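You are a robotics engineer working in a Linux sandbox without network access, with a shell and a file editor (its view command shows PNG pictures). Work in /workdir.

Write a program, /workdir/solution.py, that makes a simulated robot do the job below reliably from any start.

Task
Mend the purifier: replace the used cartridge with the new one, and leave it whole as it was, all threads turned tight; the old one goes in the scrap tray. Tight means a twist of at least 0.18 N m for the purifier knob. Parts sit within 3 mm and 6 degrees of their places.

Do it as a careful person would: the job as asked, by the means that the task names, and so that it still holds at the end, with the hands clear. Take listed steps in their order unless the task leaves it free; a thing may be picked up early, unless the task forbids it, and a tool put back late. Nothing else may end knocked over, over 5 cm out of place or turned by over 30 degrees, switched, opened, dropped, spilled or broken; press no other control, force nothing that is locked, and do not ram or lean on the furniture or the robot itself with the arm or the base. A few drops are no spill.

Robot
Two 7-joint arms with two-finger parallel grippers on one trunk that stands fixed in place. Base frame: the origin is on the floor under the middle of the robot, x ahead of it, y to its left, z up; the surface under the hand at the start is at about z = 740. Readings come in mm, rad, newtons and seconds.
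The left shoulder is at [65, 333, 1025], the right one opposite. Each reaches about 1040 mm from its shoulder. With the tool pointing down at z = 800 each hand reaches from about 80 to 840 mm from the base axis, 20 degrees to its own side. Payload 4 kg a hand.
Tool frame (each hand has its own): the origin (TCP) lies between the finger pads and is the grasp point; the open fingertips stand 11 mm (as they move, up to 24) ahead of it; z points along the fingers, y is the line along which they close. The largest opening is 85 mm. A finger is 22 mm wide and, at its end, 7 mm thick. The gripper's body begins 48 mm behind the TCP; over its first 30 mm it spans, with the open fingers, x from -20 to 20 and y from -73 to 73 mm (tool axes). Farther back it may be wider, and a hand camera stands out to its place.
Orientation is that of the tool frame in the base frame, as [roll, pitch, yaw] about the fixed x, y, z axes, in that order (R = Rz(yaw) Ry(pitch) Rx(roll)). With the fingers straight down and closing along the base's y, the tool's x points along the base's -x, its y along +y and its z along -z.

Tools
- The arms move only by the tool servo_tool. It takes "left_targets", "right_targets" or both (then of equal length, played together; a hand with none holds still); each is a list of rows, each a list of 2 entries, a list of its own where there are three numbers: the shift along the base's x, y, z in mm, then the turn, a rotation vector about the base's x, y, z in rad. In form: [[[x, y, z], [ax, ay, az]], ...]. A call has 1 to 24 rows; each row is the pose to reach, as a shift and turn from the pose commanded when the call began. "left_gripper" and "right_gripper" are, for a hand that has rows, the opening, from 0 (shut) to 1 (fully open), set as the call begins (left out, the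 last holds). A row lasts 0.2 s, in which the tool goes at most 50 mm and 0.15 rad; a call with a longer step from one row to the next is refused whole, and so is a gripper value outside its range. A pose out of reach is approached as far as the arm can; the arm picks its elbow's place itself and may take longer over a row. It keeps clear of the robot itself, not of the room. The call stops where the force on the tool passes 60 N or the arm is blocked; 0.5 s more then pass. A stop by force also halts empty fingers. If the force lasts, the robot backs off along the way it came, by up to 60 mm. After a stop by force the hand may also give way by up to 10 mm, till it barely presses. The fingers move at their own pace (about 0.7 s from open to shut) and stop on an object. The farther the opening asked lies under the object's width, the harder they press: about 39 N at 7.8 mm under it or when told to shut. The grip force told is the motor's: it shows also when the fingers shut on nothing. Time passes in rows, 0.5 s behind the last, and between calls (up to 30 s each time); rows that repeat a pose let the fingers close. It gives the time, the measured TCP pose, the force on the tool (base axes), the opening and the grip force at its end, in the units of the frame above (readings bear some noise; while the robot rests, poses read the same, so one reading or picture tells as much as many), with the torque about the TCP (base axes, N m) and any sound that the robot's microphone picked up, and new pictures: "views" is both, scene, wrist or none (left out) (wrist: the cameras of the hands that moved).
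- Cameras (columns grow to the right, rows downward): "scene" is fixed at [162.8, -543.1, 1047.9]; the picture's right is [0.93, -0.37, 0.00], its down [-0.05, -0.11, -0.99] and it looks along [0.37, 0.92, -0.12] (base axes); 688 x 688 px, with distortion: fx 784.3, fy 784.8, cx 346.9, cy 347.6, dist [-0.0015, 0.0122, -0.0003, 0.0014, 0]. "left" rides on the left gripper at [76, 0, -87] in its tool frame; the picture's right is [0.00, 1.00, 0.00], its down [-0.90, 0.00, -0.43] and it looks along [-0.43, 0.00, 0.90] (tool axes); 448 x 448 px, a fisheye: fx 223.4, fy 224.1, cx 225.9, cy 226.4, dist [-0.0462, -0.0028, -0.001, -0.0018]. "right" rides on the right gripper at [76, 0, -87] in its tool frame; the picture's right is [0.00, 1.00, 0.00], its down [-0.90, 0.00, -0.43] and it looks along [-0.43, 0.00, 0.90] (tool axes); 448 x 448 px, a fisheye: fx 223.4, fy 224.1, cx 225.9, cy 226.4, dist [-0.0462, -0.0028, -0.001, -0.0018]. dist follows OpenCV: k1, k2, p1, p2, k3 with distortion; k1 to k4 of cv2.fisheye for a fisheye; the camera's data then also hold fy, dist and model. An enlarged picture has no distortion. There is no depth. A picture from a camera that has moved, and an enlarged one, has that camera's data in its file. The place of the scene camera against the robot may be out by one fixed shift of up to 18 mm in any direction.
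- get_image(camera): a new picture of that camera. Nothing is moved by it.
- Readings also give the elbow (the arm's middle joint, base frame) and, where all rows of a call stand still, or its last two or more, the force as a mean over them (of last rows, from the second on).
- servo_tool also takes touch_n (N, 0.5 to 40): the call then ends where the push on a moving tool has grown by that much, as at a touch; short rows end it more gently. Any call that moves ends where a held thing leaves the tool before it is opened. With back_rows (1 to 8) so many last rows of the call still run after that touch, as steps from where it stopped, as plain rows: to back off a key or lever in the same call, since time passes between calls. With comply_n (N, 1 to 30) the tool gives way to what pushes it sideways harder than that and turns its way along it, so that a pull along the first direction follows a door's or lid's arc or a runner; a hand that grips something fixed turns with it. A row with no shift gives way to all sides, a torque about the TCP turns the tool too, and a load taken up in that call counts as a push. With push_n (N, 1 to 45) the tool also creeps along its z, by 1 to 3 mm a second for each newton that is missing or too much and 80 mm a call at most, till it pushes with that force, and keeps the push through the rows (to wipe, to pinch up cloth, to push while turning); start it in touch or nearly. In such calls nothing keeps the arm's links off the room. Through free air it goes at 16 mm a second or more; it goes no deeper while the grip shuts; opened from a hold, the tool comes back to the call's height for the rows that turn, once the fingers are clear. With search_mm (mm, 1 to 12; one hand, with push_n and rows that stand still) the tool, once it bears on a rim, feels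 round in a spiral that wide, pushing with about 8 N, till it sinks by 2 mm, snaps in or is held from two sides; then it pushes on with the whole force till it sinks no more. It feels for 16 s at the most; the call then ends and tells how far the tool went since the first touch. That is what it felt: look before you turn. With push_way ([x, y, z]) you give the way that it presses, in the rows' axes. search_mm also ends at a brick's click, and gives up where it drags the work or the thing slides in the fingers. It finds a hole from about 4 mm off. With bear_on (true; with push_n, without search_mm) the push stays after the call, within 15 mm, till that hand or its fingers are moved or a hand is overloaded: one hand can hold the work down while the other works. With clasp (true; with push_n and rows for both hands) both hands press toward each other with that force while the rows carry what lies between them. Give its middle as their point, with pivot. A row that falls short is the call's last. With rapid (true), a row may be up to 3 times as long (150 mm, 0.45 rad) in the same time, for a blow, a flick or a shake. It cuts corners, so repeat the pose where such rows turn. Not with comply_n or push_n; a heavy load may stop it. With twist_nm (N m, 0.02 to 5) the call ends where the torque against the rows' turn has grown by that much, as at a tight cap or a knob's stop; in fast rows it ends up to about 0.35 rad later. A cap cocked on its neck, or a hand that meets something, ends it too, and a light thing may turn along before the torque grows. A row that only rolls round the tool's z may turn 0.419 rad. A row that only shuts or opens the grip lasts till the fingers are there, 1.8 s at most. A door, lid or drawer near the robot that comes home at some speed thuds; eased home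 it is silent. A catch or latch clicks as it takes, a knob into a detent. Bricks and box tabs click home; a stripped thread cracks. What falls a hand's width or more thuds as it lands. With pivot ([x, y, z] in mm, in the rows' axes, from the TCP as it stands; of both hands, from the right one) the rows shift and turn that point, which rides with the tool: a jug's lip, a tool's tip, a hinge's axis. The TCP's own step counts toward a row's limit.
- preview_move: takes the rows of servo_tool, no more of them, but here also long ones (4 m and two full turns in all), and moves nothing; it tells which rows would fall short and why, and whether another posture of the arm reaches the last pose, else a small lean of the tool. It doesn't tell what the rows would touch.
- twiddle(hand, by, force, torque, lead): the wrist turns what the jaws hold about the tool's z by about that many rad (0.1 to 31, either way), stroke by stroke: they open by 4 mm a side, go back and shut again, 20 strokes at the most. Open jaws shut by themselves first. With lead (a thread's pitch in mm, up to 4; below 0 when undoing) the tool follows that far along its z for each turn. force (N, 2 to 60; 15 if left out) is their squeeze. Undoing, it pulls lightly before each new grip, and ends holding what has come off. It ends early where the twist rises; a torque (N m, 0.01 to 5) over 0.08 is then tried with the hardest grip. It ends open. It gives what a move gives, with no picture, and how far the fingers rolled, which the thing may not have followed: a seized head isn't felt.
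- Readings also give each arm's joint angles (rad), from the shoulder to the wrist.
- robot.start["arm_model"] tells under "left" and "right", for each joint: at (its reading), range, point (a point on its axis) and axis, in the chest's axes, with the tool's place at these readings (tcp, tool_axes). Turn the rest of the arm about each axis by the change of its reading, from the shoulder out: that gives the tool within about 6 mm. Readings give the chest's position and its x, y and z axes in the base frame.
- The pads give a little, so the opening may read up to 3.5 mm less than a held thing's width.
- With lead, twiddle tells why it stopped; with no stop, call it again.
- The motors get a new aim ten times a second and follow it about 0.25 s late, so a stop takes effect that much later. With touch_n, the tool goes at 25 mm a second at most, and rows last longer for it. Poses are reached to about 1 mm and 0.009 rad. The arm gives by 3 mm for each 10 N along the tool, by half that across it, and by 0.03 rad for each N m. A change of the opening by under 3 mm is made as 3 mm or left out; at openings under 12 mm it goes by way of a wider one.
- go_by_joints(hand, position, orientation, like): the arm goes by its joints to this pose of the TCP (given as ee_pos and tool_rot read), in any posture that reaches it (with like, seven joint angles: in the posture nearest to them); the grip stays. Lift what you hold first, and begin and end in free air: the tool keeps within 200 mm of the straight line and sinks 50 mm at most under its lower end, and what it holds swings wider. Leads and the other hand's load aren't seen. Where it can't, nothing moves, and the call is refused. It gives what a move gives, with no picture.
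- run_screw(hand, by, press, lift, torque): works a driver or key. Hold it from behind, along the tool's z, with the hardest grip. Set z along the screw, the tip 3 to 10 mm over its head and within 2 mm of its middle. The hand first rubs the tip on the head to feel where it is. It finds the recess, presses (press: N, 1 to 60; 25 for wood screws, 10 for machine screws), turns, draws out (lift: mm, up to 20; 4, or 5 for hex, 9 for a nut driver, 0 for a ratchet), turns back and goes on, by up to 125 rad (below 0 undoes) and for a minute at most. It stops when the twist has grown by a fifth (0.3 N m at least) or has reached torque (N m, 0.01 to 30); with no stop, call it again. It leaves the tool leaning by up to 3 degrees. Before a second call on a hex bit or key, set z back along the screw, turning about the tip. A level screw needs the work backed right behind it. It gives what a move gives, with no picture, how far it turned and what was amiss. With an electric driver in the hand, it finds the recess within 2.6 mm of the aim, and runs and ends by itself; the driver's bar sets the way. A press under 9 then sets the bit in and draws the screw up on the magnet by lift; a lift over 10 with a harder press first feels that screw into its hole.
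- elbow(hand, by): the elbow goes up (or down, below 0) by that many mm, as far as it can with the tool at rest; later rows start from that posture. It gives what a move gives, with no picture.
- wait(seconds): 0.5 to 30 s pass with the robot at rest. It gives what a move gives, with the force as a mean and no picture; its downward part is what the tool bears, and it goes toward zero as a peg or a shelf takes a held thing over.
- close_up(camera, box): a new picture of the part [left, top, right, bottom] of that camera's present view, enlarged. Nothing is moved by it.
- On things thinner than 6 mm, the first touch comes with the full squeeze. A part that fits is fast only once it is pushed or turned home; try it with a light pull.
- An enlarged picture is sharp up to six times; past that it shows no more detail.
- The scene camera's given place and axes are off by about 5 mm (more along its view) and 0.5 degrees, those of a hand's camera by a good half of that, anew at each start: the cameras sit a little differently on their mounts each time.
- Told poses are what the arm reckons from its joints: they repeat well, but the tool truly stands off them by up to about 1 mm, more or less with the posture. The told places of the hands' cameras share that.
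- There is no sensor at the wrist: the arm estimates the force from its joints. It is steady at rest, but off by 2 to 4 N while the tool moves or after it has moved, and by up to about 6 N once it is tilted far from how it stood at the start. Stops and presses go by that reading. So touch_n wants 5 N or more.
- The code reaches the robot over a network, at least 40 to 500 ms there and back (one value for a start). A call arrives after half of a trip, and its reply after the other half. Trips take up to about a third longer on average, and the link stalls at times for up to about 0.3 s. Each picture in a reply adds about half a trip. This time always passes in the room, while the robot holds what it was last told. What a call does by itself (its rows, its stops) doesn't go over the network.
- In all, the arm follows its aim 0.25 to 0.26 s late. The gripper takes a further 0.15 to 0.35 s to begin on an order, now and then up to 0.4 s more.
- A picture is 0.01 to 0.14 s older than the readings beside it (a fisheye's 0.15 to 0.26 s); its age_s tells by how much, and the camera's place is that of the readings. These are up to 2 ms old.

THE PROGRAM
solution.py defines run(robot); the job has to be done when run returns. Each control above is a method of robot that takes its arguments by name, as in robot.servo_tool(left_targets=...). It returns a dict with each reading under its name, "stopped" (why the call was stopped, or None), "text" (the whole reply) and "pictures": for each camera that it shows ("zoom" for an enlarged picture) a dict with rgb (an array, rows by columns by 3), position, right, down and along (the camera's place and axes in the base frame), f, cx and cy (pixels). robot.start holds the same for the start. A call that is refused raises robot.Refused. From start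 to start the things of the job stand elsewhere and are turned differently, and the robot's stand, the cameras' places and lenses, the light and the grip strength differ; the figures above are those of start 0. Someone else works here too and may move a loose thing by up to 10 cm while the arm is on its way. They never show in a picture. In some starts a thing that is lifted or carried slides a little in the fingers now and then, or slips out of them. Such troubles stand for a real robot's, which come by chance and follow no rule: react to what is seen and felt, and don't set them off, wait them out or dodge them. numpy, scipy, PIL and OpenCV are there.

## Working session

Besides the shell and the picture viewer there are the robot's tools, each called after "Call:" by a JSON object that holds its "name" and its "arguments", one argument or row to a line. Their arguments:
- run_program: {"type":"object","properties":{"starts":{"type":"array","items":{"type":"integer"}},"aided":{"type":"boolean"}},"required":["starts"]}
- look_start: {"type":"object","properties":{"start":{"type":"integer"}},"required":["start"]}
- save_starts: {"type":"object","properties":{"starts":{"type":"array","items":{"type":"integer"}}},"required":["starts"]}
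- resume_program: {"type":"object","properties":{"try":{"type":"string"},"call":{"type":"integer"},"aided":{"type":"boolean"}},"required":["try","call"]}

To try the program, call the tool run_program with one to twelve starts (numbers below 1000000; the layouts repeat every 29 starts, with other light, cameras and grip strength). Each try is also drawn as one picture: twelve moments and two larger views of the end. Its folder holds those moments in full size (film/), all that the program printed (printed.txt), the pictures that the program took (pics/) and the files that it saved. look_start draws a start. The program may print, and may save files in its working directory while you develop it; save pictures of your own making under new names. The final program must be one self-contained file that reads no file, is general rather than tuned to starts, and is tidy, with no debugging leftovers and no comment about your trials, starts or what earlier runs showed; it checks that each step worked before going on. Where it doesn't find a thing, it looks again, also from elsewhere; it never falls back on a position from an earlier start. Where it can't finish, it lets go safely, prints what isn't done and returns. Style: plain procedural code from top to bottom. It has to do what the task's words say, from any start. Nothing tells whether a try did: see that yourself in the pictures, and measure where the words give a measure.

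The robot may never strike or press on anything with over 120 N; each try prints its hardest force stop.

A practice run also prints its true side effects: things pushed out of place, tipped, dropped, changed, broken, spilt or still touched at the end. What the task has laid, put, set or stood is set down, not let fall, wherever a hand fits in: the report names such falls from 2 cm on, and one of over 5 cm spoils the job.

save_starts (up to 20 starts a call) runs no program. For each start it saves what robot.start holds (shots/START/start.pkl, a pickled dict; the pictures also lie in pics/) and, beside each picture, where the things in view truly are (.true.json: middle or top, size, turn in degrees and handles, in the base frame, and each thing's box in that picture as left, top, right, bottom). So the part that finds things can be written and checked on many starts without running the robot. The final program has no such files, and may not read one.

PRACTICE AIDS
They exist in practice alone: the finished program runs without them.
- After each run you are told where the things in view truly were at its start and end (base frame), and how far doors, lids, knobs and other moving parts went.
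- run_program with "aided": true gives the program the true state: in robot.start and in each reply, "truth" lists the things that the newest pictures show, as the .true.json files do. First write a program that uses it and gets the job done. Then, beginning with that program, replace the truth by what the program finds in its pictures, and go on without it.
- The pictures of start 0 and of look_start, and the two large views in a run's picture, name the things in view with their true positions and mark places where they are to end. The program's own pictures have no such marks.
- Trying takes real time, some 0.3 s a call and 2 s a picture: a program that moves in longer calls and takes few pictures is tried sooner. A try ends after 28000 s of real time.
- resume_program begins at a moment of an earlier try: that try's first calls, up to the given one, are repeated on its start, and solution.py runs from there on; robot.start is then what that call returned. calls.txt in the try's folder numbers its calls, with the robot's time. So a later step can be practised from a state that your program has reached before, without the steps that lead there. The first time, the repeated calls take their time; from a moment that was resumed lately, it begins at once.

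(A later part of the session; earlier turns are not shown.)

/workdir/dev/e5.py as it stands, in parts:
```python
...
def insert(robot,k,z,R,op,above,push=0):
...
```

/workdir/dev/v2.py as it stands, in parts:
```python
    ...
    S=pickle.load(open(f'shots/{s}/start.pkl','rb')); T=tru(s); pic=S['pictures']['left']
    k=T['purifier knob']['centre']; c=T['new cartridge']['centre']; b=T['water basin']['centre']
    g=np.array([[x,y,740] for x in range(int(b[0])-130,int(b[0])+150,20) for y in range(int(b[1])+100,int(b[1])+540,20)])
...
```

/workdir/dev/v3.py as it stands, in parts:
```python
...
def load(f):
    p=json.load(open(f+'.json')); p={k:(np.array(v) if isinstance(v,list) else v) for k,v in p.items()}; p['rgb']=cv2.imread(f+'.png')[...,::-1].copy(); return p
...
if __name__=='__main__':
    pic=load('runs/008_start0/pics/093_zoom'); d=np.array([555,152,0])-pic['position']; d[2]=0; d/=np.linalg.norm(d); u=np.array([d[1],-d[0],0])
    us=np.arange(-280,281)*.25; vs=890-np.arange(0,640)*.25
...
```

View /workdir/dev/a.png

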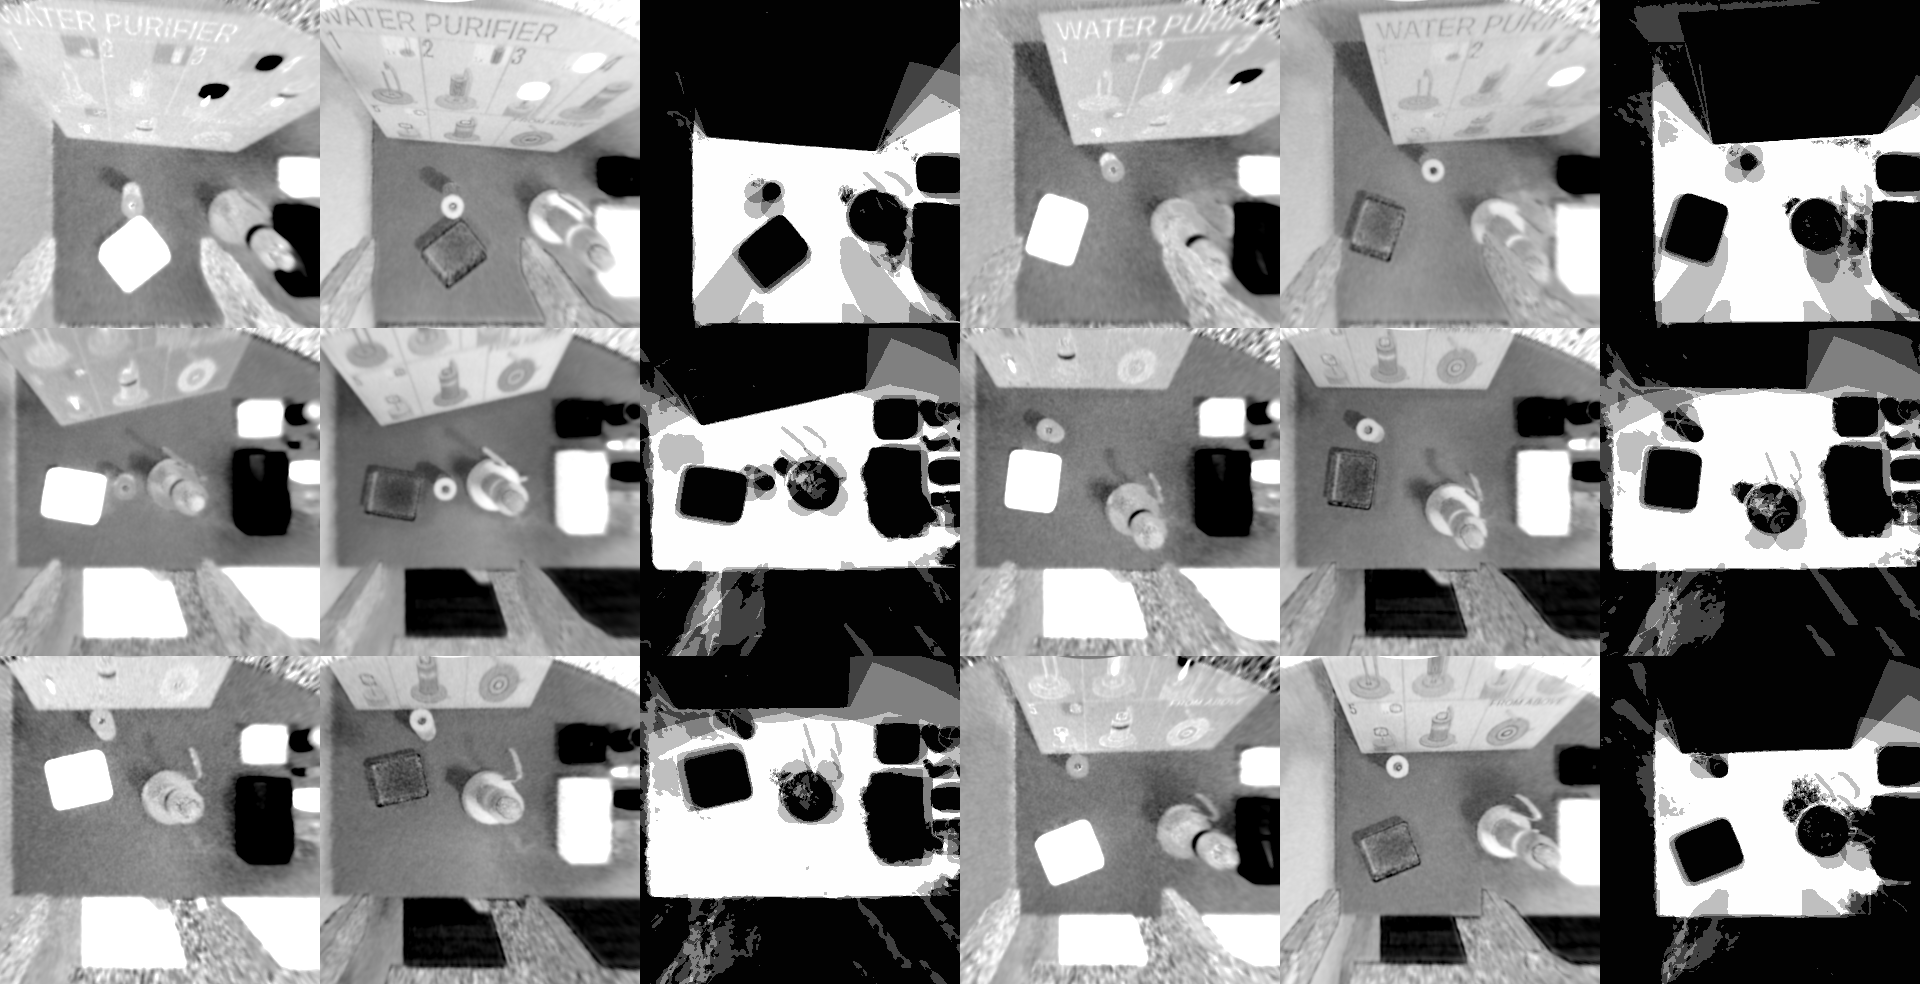

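```bash
cd /workdir; cat > dev/p1.py <<'E'
"""Replace the cartridge of the water purifier.

The left hand takes the purifier apart (knob, housing, seal ring, used cartridge), stands the
used cartridge in the scrap tray and builds the purifier up again round the new one. Every thing
is measured with the hand's camera just before it is taken or built upon.

Lengths are in mm, angles in rad. A thing's place is the middle of its top. A pose of the hand is
[x, y, z, heading, lean]: the heading is the way from the TCP to the camera seen from above, the
lean tips the fingers from straight down toward that way.
"""
from collections import namedtuple
from types import SimpleNamespace

import cv2
import numpy as np
from scipy import ndimage
from scipy.optimize import least_squares
from scipy.spatial.transform import Rotation

# ---------------------------------------------------------------- the robot and the things

TABLE = 740.0
UP = np.array([0.0, 0.0, 1.0])
SHOULDER = np.array([65.0, 333.0, 1025.0])
ARM_LENGTH = 715.0                      # shoulder to wrist, with a little to spare
HAND_LENGTH = 310.0                     # wrist to TCP
CAMERA = np.array([76.0, 0.0, -87.0])   # in the tool frame
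ROD_TOP = TABLE + 135.0
TRAVEL = ROD_TOP + 22.0                 # nothing that the hand carries hangs lower on the way

KNOB, HOUSING, RING = "knob", "housing", "seal ring"
USED, NEW, FOOT, TRAY, ROD = "used cartridge", "new cartridge", "foot", "scrap tray", "rod"

# seat: its top over the table when built in; grip: the TCP's height over its top when held
Part = namedtuple("Part", "radius height seat grip")
PARTS = {
    KNOB: Part(18.5, 24.0, 148.0, 1.5),
    HOUSING: Part(29.0, 102.0, 124.0, -8.0),
    RING: Part(19.0, 16.0, 118.0, 8.5),
    USED: Part(22.0, 80.0, 102.0, -7.0),
    NEW: Part(22.0, 80.0, 102.0, -7.0),
    FOOT: Part(65.0, 22.0, 22.0, None),
    TRAY: Part(85.0, 30.0, None, None),
}

# Circular edges: radius, depth under the top, and which side of them the camera sees.
RIMS = {
    KNOB: [(18.3, 5.7, "far"), (18.3, 24.0, "near")],
    HOUSING: [(28.9, 0.2, "all"), (4.7, 0.0, "all")],
    RING: [(18.9, 0.3, "all"), (6.5, 0.0, "all")],
    USED: [(21.9, 0.3, "all"), (12.5, 0.0, "all")],
    NEW: [(21.9, 0.3, "all"), (12.5, 0.0, "all")],
    FOOT: [(9.7, -7.0, "all"), (34.5, -8.0, "all")],
    ROD: [(4.0, 1.0, "all")],
}

# Colours on circles round a thing's place: colour, radius, and the share of the circle it needs.
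LOOKS = {
    KNOB: [("dark", 7, 0.6), ("dark", 14, 0.7), ("not dark", 24, 0.6)],
    HOUSING: [("spot", 1, 0.7), ("white", 13, 0.8), ("white", 24, 0.8), ("not white", 36, 0.5)],
    RING: [("blue", 11, 0.8), ("blue", 16, 0.8), ("not blue", 25, 0.6)],
    USED: [("not tan", 4, 0.6), ("tan", 15, 0.8), ("tan", 19, 0.8), ("not tan", 28, 0.5)],
    NEW: [("dark", 5, 0.7), ("white", 15, 0.8), ("white", 19, 0.8), ("not white", 28, 0.5)],
    FOOT: [("not table", 35, 0.7), ("white", 52, 0.5), ("table", 74, 0.5)],
    TRAY: [("red", 35, 0.6), ("red", 50, 0.7), ("red", 65, 0.3), ("not red", 92, 0.7)],
}

# The middle line of the spout: outward from the rod, to the left of that, height over the table.
BEND = np.linspace(0.0, np.pi, 13)
SPOUT = np.stack([55 + 18.5 * (1 - np.cos(BEND)), 19 * (1 - np.cos(BEND)), 95 + 26 * np.sin(BEND)], 1)

# The map of the table: one point for each cell.
CELL = 3.0
GRID = np.stack(np.meshgrid(np.arange(150, 1000, CELL), np.arange(-200, 680, CELL), indexing="ij"), -1)


class Setback(Exception):
    """A step went wrong; it may be tried again."""


class Stuck(Exception):
    """The job can't be finished."""


def at_height(xy, z):
    xy = np.asarray(xy, float)[..., :2]
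    return np.concatenate([xy, np.full(xy.shape[:-1] + (1,), float(z))], -1)


def circle(count):
    angles = np.linspace(0, 2 * np.pi, count, endpoint=False)
    return np.stack([np.cos(angles), np.sin(angles), np.zeros(count)], 1)


def tool_axes(heading, lean):
    return Rotation.from_euler("yz", [-lean, heading]).as_matrix() @ np.diag([1.0, -1.0, -1.0])


def spout_line(foot, angle):
    return at_height(foot, TABLE) + Rotation.from_euler("z", angle).apply(SPOUT)


# ---------------------------------------------------------------- pictures

def remounted(picture, mount):
    """The picture with its camera shifted by mount[:3] and turned by mount[3:], in its own axes."""
    axes = np.stack([picture["right"], picture["down"], picture["along"]], 1)
    right, down, along = (axes @ Rotation.from_rotvec(mount[3:]).as_matrix()).T
    return dict(picture, position=picture["position"] + axes @ mount[:3], right=right, down=down, along=along)


def project(picture, points):
    """Pixels of points in a fisheye or an enlarged picture."""
    rays = points - picture["position"]
    x, y, z = rays @ picture["right"], rays @ picture["down"], rays @ picture["along"]
    if picture.get("model") == "fisheye":
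        across = np.hypot(x, y) + 1e-9
        angle = np.minimum(np.arctan2(across, z), 1.6)
        scale = angle * np.polyval(np.append(picture["dist"][::-1], 1.0), angle ** 2) / across
    else:
        scale = 1 / z
    return np.stack([picture["cx"] + picture["f"] * x * scale,
                     picture["cy"] + picture.get("fy", picture["f"]) * y * scale], -1)


def sample(image, pixels):
    """The image's values at pixels given as a table of [column, row]."""
    return cv2.remap(image, pixels.astype(np.float32), None, cv2.INTER_LINEAR)


def tones(picture):
    """Per pixel, in logarithms: red over green, blue over green, and brightness."""
    log = np.log(cv2.GaussianBlur(picture["rgb"].astype(np.float32), (0, 0), 1.0) + 8)
    return np.dstack([log[..., 0] - log[..., 1], log[..., 2] - log[..., 1], log.mean(2)])


def table_tint(pictures):
    """The table's two colour tones: the commonest ones where the work lies."""
    x, y = GRID[..., 0], GRID[..., 1]
    points = at_height(GRID[(x > 400) & (x < 620) & (y > 60) & (y < 440)], TABLE)[None]
    seen = np.concatenate([sample(tones(p), project(p, points))[0, :, :2] for p in pictures])
    tint = np.median(seen, 0)
    for _ in range(3):
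        tint = np.median(seen[np.linalg.norm(seen - tint, axis=1) < 0.06], 0)
    return tint


def colour_masks(picture, tint, hidden):
    """Which pixels have which colour. hidden: outlines, as points in space, of what blocks the view."""
    tone = tones(picture)
    red, blue = tone[..., 0] - tint[0], tone[..., 1] - tint[1]
    paleness = (0.05 * red + 0.12 * blue) / 0.0169     # 0 on the table, 1 on white and grey things
    off_hue = np.abs(0.92 * red - 0.38 * blue)
    rows, columns = np.indices(red.shape)
    seen = (np.hypot(columns - picture["cx"], rows - picture["cy"]) < 0.48 * len(rows)).astype(np.uint8)
    for points in hidden:
        cv2.fillConvexPoly(seen, cv2.convexHull(project(picture, points).astype(np.int32)), 0)
    green = (paleness < 0.5) & (paleness > -2) & (off_hue < 0.07) & (seen > 0)
    light = tone[..., 2] - np.median(tone[..., 2][green if green.any() else seen > 0])
    grey = (off_hue < 0.2) & (paleness > -0.3) & (paleness < 2.6)
    masks = {
        "seen": seen > 0,
        "table": green & (light > -1.0),
        "white": grey & (paleness > 0.4) & (light > -0.4),
        "dark": (grey & (light < -0.35)) | ((light < -1.0) & (red < 0.4) & (red > -0.3)),
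        "spot": tone[..., 2] < cv2.GaussianBlur(tone[..., 2], (0, 0), 5.0) - 0.15,
        "blue": (red < -0.25) & (blue > 0.5),
        "tan": (red > 0.12) & (red < 0.45) & (blue < -0.15),
        "red": red > 0.5,
    }
    return {name: (mask & (seen > 0)).astype(np.float32) for name, mask in masks.items()}


def match(pictures, looks, xy, z):
    """How well (0 to 1, a little more for a full match) the looks fit at the places xy, z."""
    score, fullness = np.ones(len(xy)), np.zeros(len(xy))
    for colour, radius, share in looks:
        points = at_height(xy, z)[:, None] + radius * circle(16)
        hits, seen = 0.0, 0.0
        for picture in pictures:
            pixels = project(picture, points)
            hits = hits + sample(picture["masks"][colour.replace("not ", "")], pixels).sum(1)
            seen = seen + sample(picture["masks"]["seen"], pixels).sum(1)
        part = (seen - hits if colour.startswith("not ") else hits) / np.maximum(seen, 12)
        score *= np.minimum(part / share, 1)
        fullness += part / len(looks)
    return score * (0.8 + 0.25 * fullness)


def best_match(pictures, name, xy, z):
    """The place among xy that looks most like the thing, to half a millimetre, and its score."""
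    best = xy[np.argmax(match(pictures, LOOKS[name], xy, z))]
    steps = np.arange(-8, 8.1, 0.5)
    near = best + np.stack(np.meshgrid(steps, steps), -1).reshape(-1, 2)
    score = match(pictures, LOOKS[name], near, z)
    return at_height(near[score >= score.max() - 0.01].mean(0), z), score.max()


def free_table(pictures):
    """The cells of the map where the bare table shows."""
    pixels = [project(p, at_height(GRID, TABLE)) for p in pictures]
    votes = sum(sample(p["masks"]["table"], at) for p, at in zip(pictures, pixels))
    seen = sum(sample(p["masks"]["seen"], at) for p, at in zip(pictures, pixels))
    free = (votes > np.maximum(0.4 * seen, 0.5)).astype(np.uint8)
    labels, _ = ndimage.label(ndimage.binary_opening(cv2.medianBlur(free, 5), iterations=2))
    return labels == 1 + np.argmax(np.bincount(labels.ravel(), minlength=2)[1:])


def spout_angle(pictures, foot):
    """The way in which the spout stands: where its bend shows as a line on any ground."""
    angles = np.radians(np.arange(0, 360, 2.0))
    lines = np.stack([spout_line(foot, angle)[2:] for angle in angles])
    way = lines[:, -1:] - lines[:, :1]
    side = np.cross(UP, way / np.linalg.norm(way, axis=-1, keepdims=True)) * 9
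    score = np.zeros(len(angles))
    for picture in pictures:
        tone = tones(picture) * np.float32([3, 3, 1])
        middle, left, right = (sample(tone, project(picture, lines + k * side)) for k in (0, 1, -1))
        ridge = np.minimum(np.linalg.norm(middle - left, axis=-1), np.linalg.norm(middle - right, axis=-1))
        ridge = np.clip(ridge - 0.5 * np.linalg.norm(left - right, axis=-1), 0, 0.3)
        score += (ridge * sample(picture["masks"]["seen"], project(picture, lines))).sum(1)
    return angles[np.argmax(ndimage.gaussian_filter1d(score, 1.0, mode="wrap"))]


def fit_rims(picture, name, top, axes, shifts, tilts=(0.0,), held=False):
    """Fit a thing's rims to the edges in an enlarged picture.

    The thing is sought at top + axes @ shift, upright along -axes[:, 2] but for a tilt about
    axes[:, 1]; shifts and tilts are the first guesses. A held thing's tilt is fitted too.
    Returns [shift, tilt] and the share of the rims that lies on an edge.
    """
    around = circle(72)
    if held:
        around = around[np.abs(around[:, 1]) < 0.9]     # the pads hide the rest
    flat, depths = [], []
    for radius, depth, side in RIMS[name]:
        facing = around @ ((picture["position"] - top) @ axes) > radius
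        shown = around[{"all": facing | ~facing, "near": facing, "far": ~facing}[side]]
        flat.append(np.hstack([radius * shown[:, :2], np.full((len(shown), 1), depth)]))
        depths.append(np.cross(UP, shown))
    points, tangents = np.concatenate(flat), np.concatenate(depths)

    def pixels(shift, tilt, model=points):
        turned = model @ tool_axes(0, tilt).T * [1, -1, -1]
        return project(picture, top + (turned + shift) @ axes.T)

    def normals(shift, tilt):
        along = pixels(shift, tilt, points + 0.01 * tangents) - pixels(shift, tilt)
        return along[:, ::-1] * [1, -1] / np.linalg.norm(along, axis=1, keepdims=True)

    scale = picture["f"] / np.linalg.norm(top - picture["position"])     # pixels to the mm
    image = np.log(cv2.GaussianBlur(picture["rgb"].astype(np.float32), (0, 0), max(1.0, 0.2 * scale)) + 25)
    dx, dy = (cv2.Sobel(image, -1, *order, scale=scale / 8) for order in ((1, 0), (0, 1)))
    tensor = np.dstack([(dx * dx).sum(2), 2 * (dx * dy).sum(2), (dy * dy).sum(2)])
    grain = np.sqrt(np.median(tensor[..., 0] + tensor[..., 2]))

    def edge(field, at, normal):
        weights = np.stack([normal[..., 0] ** 2, normal[..., 0] * normal[..., 1], normal[..., 1] ** 2], -1)
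        return np.sqrt(np.maximum((sample(field, at) * weights).sum(-1), 0))

    blurred, guesses = cv2.GaussianBlur(tensor, (0, 0), 0.4 * scale), []
    for tilt in tilts:
        strength = edge(blurred, pixels(shifts[:, None], tilt), normals(np.zeros(3), tilt))
        score = (strength / (strength + 4 * grain)).mean(1)
        guesses.append((score.max(), tuple(shifts[np.argmax(score)]) + (tilt,)))
    found = np.array(max(guesses)[1])

    free = 4 if held else 3
    for band in (1.5, 1.0, 0.6, 0.6):
        normal = normals(found[:3], found[3])
        steps = np.linspace(-band, band, 41) * scale
        lines = pixels(found[:3], found[3])[:, None] + normal[:, None] * steps[:, None]
        strength = edge(tensor, lines, normal[:, None])
        peak = np.argmax(strength, 1)
        marks = lines[np.arange(len(lines)), peak]
        clear = (strength.max(1) > 2 * grain) & (peak > 0) & (peak < len(steps) - 1)
        if clear.sum() < 12:
            return found, 0.0

        def misses(values):
            values = np.append(values, found[free:])
            return ((pixels(values[:3], values[3]) - marks) * normal).sum(1)[clear] / scale

        found[:free] = least_squares(misses, found[:free], loss="cauchy", f_scale=0.15,
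                                     x_scale=[1, 1, 3, 0.03][:free], max_nfev=30).x
    return found, np.sum(np.abs(misses(found[:free])) < 0.35) / len(points)


def lattice(*spans):
    """All combinations of the values in the spans, as rows."""
    return np.stack(np.meshgrid(*spans), -1).reshape(-1, len(spans)).astype(float)


def fit_standing(picture, name, guess, doubt):
    """The top of an upright thing near guess as its rims show it, and the share of them that fits."""
    steps, axes = np.linspace(-doubt, doubt, 21), tool_axes(0, 0)
    found, share = fit_rims(picture, name, guess, axes, lattice(steps, steps, [-5, 0, 5]))
    return guess + axes @ found[:3], share


def on_level(picture, point, z):
    """Where the ray from the camera through the point meets the height z."""
    ray = point - picture["position"]
    return picture["position"] + ray * (z - picture["position"][2]) / ray[2]


def solve_mount(views, z):
    """The error of the camera's mount from views (picture, fitted point) of one point at height z."""
    marks = [project(picture, point) for picture, point in views]

    def misses(values):
        point = at_height(values[6:], z)
        errors = [(project(remounted(picture, values[:6]), point) - mark)
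                  * np.linalg.norm(point - picture["position"]) / picture["f"]
                  for (picture, _), mark in zip(views, marks)]
        return np.concatenate(errors + [0.15 * values[:6] / [2.5, 2.5, 2.5, 0.005, 0.005, 0.005]])

    start = np.append(np.zeros(6), np.mean([point[:2] for _, point in views], 0))
    solution = least_squares(misses, start, x_scale=[1, 1, 1, 0.005, 0.005, 0.005, 1, 1])
    return solution.x[:6], at_height(solution.x[6:], z), np.abs(solution.fun[:-6]).max()

E
cat > dev/t1.py <<'E'
import sys,pickle,glob,time; sys.path.insert(0,'dev')
from p1 import *
np.set_printoptions(precision=2,suppress=True,linewidth=200)
def hand(pic):
    A=np.stack([pic['right'],pic['down'],pic['along']],1); M=np.array([[0,1,0],[-.903,0,-.43],[-.43,0,.903]]).T
    R=A@M.T; p=pic['position']-R@CAMERA
    return [p+lattice([-20,14],[-75,75],[-80,14])@R.T]
ims=[]
for d in sorted(glob.glob('runs/011_*')):
    D=pickle.load(open(d+'/data.pkl','rb')); T=D['T']; t=time.time()
    tint=table_tint(D['survey']); pics=[dict(p,masks=colour_masks(p,tint,hand(p))) for p in D['survey']]
    free=free_table(pics); ims.append(free[::-1,::-1].astype('u1')*255)
    xy=GRID[::2,::2].reshape(-1,2); out=[]
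    for n,tn,z in ((FOOT,'purifier knob',762),(KNOB,'purifier knob',884),(NEW,'new cartridge',820),(TRAY,'scrap tray',760)):
        p,s=best_match(pics,n,xy,z); e=p[:2]-T[tn]['centre'][:2]
        sc=match(pics,LOOKS[n],xy,z); far=np.linalg.norm(xy-T[tn]['centre'][:2],axis=1)>50
        out.append(f'{n[:4]} {e} {s:.2f}/{sc[far].max():.2f}')
    k=np.array(T['purifier knob']['centre'])
    a=np.degrees(spout_angle(pics,k))-T['purifier foot']['yaw']-90
    print(d[9:],*out,'spout',(a+180)%360-180,'t %.1f'%(time.time()-t))
    V=[]
    for p in D['cal']:
        q,s=fit_standing(p,KNOB,at_height(k,888),7); V.append((p,q-[0,0,10])); print('  ',q-at_height(k,888),'%.2f'%s,end='')
    m,pt,res=solve_mount(V,878); print('\n   mount',m[:3],m[3:]*1000,pt-k,'res %.2f'%res)
    c=at_height(T['new cartridge']['centre'],820); p=remounted(D['cart'][1],m); q,s=fit_standing(p,NEW,c,5); print('   cart',q-c,on_level(p,q,820)-c,s)
cv2.imwrite('dev/a.png',np.hstack(ims))
E
python3 dev/t1.py
```

```text
start11 foot [277.06 -72.42] 1.02/1.02 knob [0.93 1.43] 1.01/0.94 new  [-2.09 -2.2 ] 1.03/0.45 scra [-1.11 -2.15] 1.03/0.81 spout 3.0 t 1.7
   [-1.64 -1.85  0.03] 1.00   [-1.61 -1.47 -2.28] 1.00   [-0.39 -1.82 -2.34] 0.97   [-0.96  0.45 -2.42] 1.00   [ 1.41 -1.96 -1.91] 0.96   [ 2.45  0.4  -2.15] 1.00   [ 2.3   0.18 -1.09] 0.99
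   mount [-1.17 -0.04 -5.13] [ 0.06 -2.55  2.06] [ 0.6  -0.29  2.  ] res 0.22
   cart [0.38 0.33 1.2 ] [0.37 0.32 0.  ] 0.5138888888888888
start14 foot [359.92 222.82] 1.02/1.02 knob [3.09 3.17] 1.02/0.99 new  [-1.13 -1.34] 1.03/0.54 scra [ 0.99 -4.92] 1.04/0.88 spout 3.0 t 1.6
   [ 0.47 -0.14  5.99] 1.00   [0.56 0.62 3.4 ] 1.00   [ 1.81 -0.17  3.18] 1.00   [-0.6  -1.42  2.93] 0.97   [1.71 2.03 3.15] 1.00   [-1.15  2.89  3.18] 0.99   [-0.82  3.01  4.34] 1.00
   mount [0.56 0.46 0.91] [ 0.51 -8.45  3.03] [-0.2   0.71  2.  ] res 0.20
   cart [ 0.23  1.34 -0.11] [0.22 1.34 0.  ] 0.6875
start16 foot [1.49 2.58] 1.02/1.00 knob [ 2.05 -0.43] 1.03/1.00 new  [-0.61 -3.86] 1.03/0.36 scra [-5.55 -3.02] 1.03/0.91 spout 1.0 t 1.5
   [-0.36 -2.95  4.03] 1.00   [-0.65 -2.47  1.84] 1.00   [ 0.89 -2.65  1.21] 1.00   [-2.59 -3.2   1.08] 1.00   [ 1.34 -0.59  1.01] 1.00   [-1.09  1.23  0.93] 1.00   [-1.44  1.36  2.8 ] 0.97
   mount [-1.28  0.68 -1.  ] [-2.2  -2.03  0.32] [-1.1  -1.19  2.  ] res 0.20
   cart [-0.65 -0.75  0.59] [-0.65 -0.75  0.  ] 0.625
start2 foot [4.25 6.34] 1.03/0.98 knob [3.32 0.29] 1.03/1.00 new  [-2.19 -0.92] 1.04/0.47 scra [-2.6  -4.52] 1.04/0.78 spout 1.0 t 1.5
   [-1.69 -2.02  2.32] 1.00   [-1.6  -2.45  0.16] 1.00   [-0.27 -2.69  0.75] 0.97   [-2.3   0.59 -0.73] 1.00   [ 2.16 -2.25  0.26] 0.99   [ 2.93  1.4  -0.37] 1.00   [2.68 1.52 0.81] 0.99
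   mount [-2.7  -0.99 -2.83] [-0.85 -0.2   5.36] [0.3  0.04 2.  ] res 0.26
   cart [0.17 0.73 0.08] [0.17 0.73 0.  ] 0.6319444444444444
start27 foot [269.81 -37.24] 1.03/1.02 knob [5.04 2.56] 1.04/0.96 new  [5.94 2.  ] 1.03/0.69 scra [9.72 6.18] 1.04/0.93 spout 2.0 t 1.6
   [ 3.06  0.11 12.68] 1.00   [ 3.37  0.24 10.46] 1.00   [ 4.74  0.67 10.15] 1.00   [ 1.35 -4.38  9.93] 0.97   [ 2.19  3.82 10.27] 0.99   [-3.14  2.68 10.19] 0.99   [-3.43  2.31 11.62] 1.00
   mount [ 0.33 -0.22  8.41] [ 2.45  2.3  -3.72] [ 0.24 -0.2   2.  ] res 0.21
   cart [0.4  0.06 0.26] [0.41 0.06 0.  ] 0.6319444444444444
start6 foot [-0.72  5.63] 1.03/0.98 knob [0.9  6.48] 1.04/0.98 new  [-0.93  0.76] 1.04/0.49 scra [-0.19  2.33] 1.03/0.94 spout 5.0 t 1.7
   [-1.83  0.22  5.36] 1.00   [-1.84  0.25  2.82] 1.00   [-0.44  0.49  2.64] 0.97   [-0.46  0.07  1.94] 0.97   [-0.35  0.54  3.11] 0.97   [-0.65  0.19  2.47] 1.00   [-0.92  0.48  3.99] 1.00
   mount [ 0.15 -1.35 -0.62] [-1.32 -0.34 -0.56] [-0.6   0.19  2.  ] res 0.21
   cart [-0.61  0.14  0.37] [-0.62  0.14  0.  ] 0.6875
```

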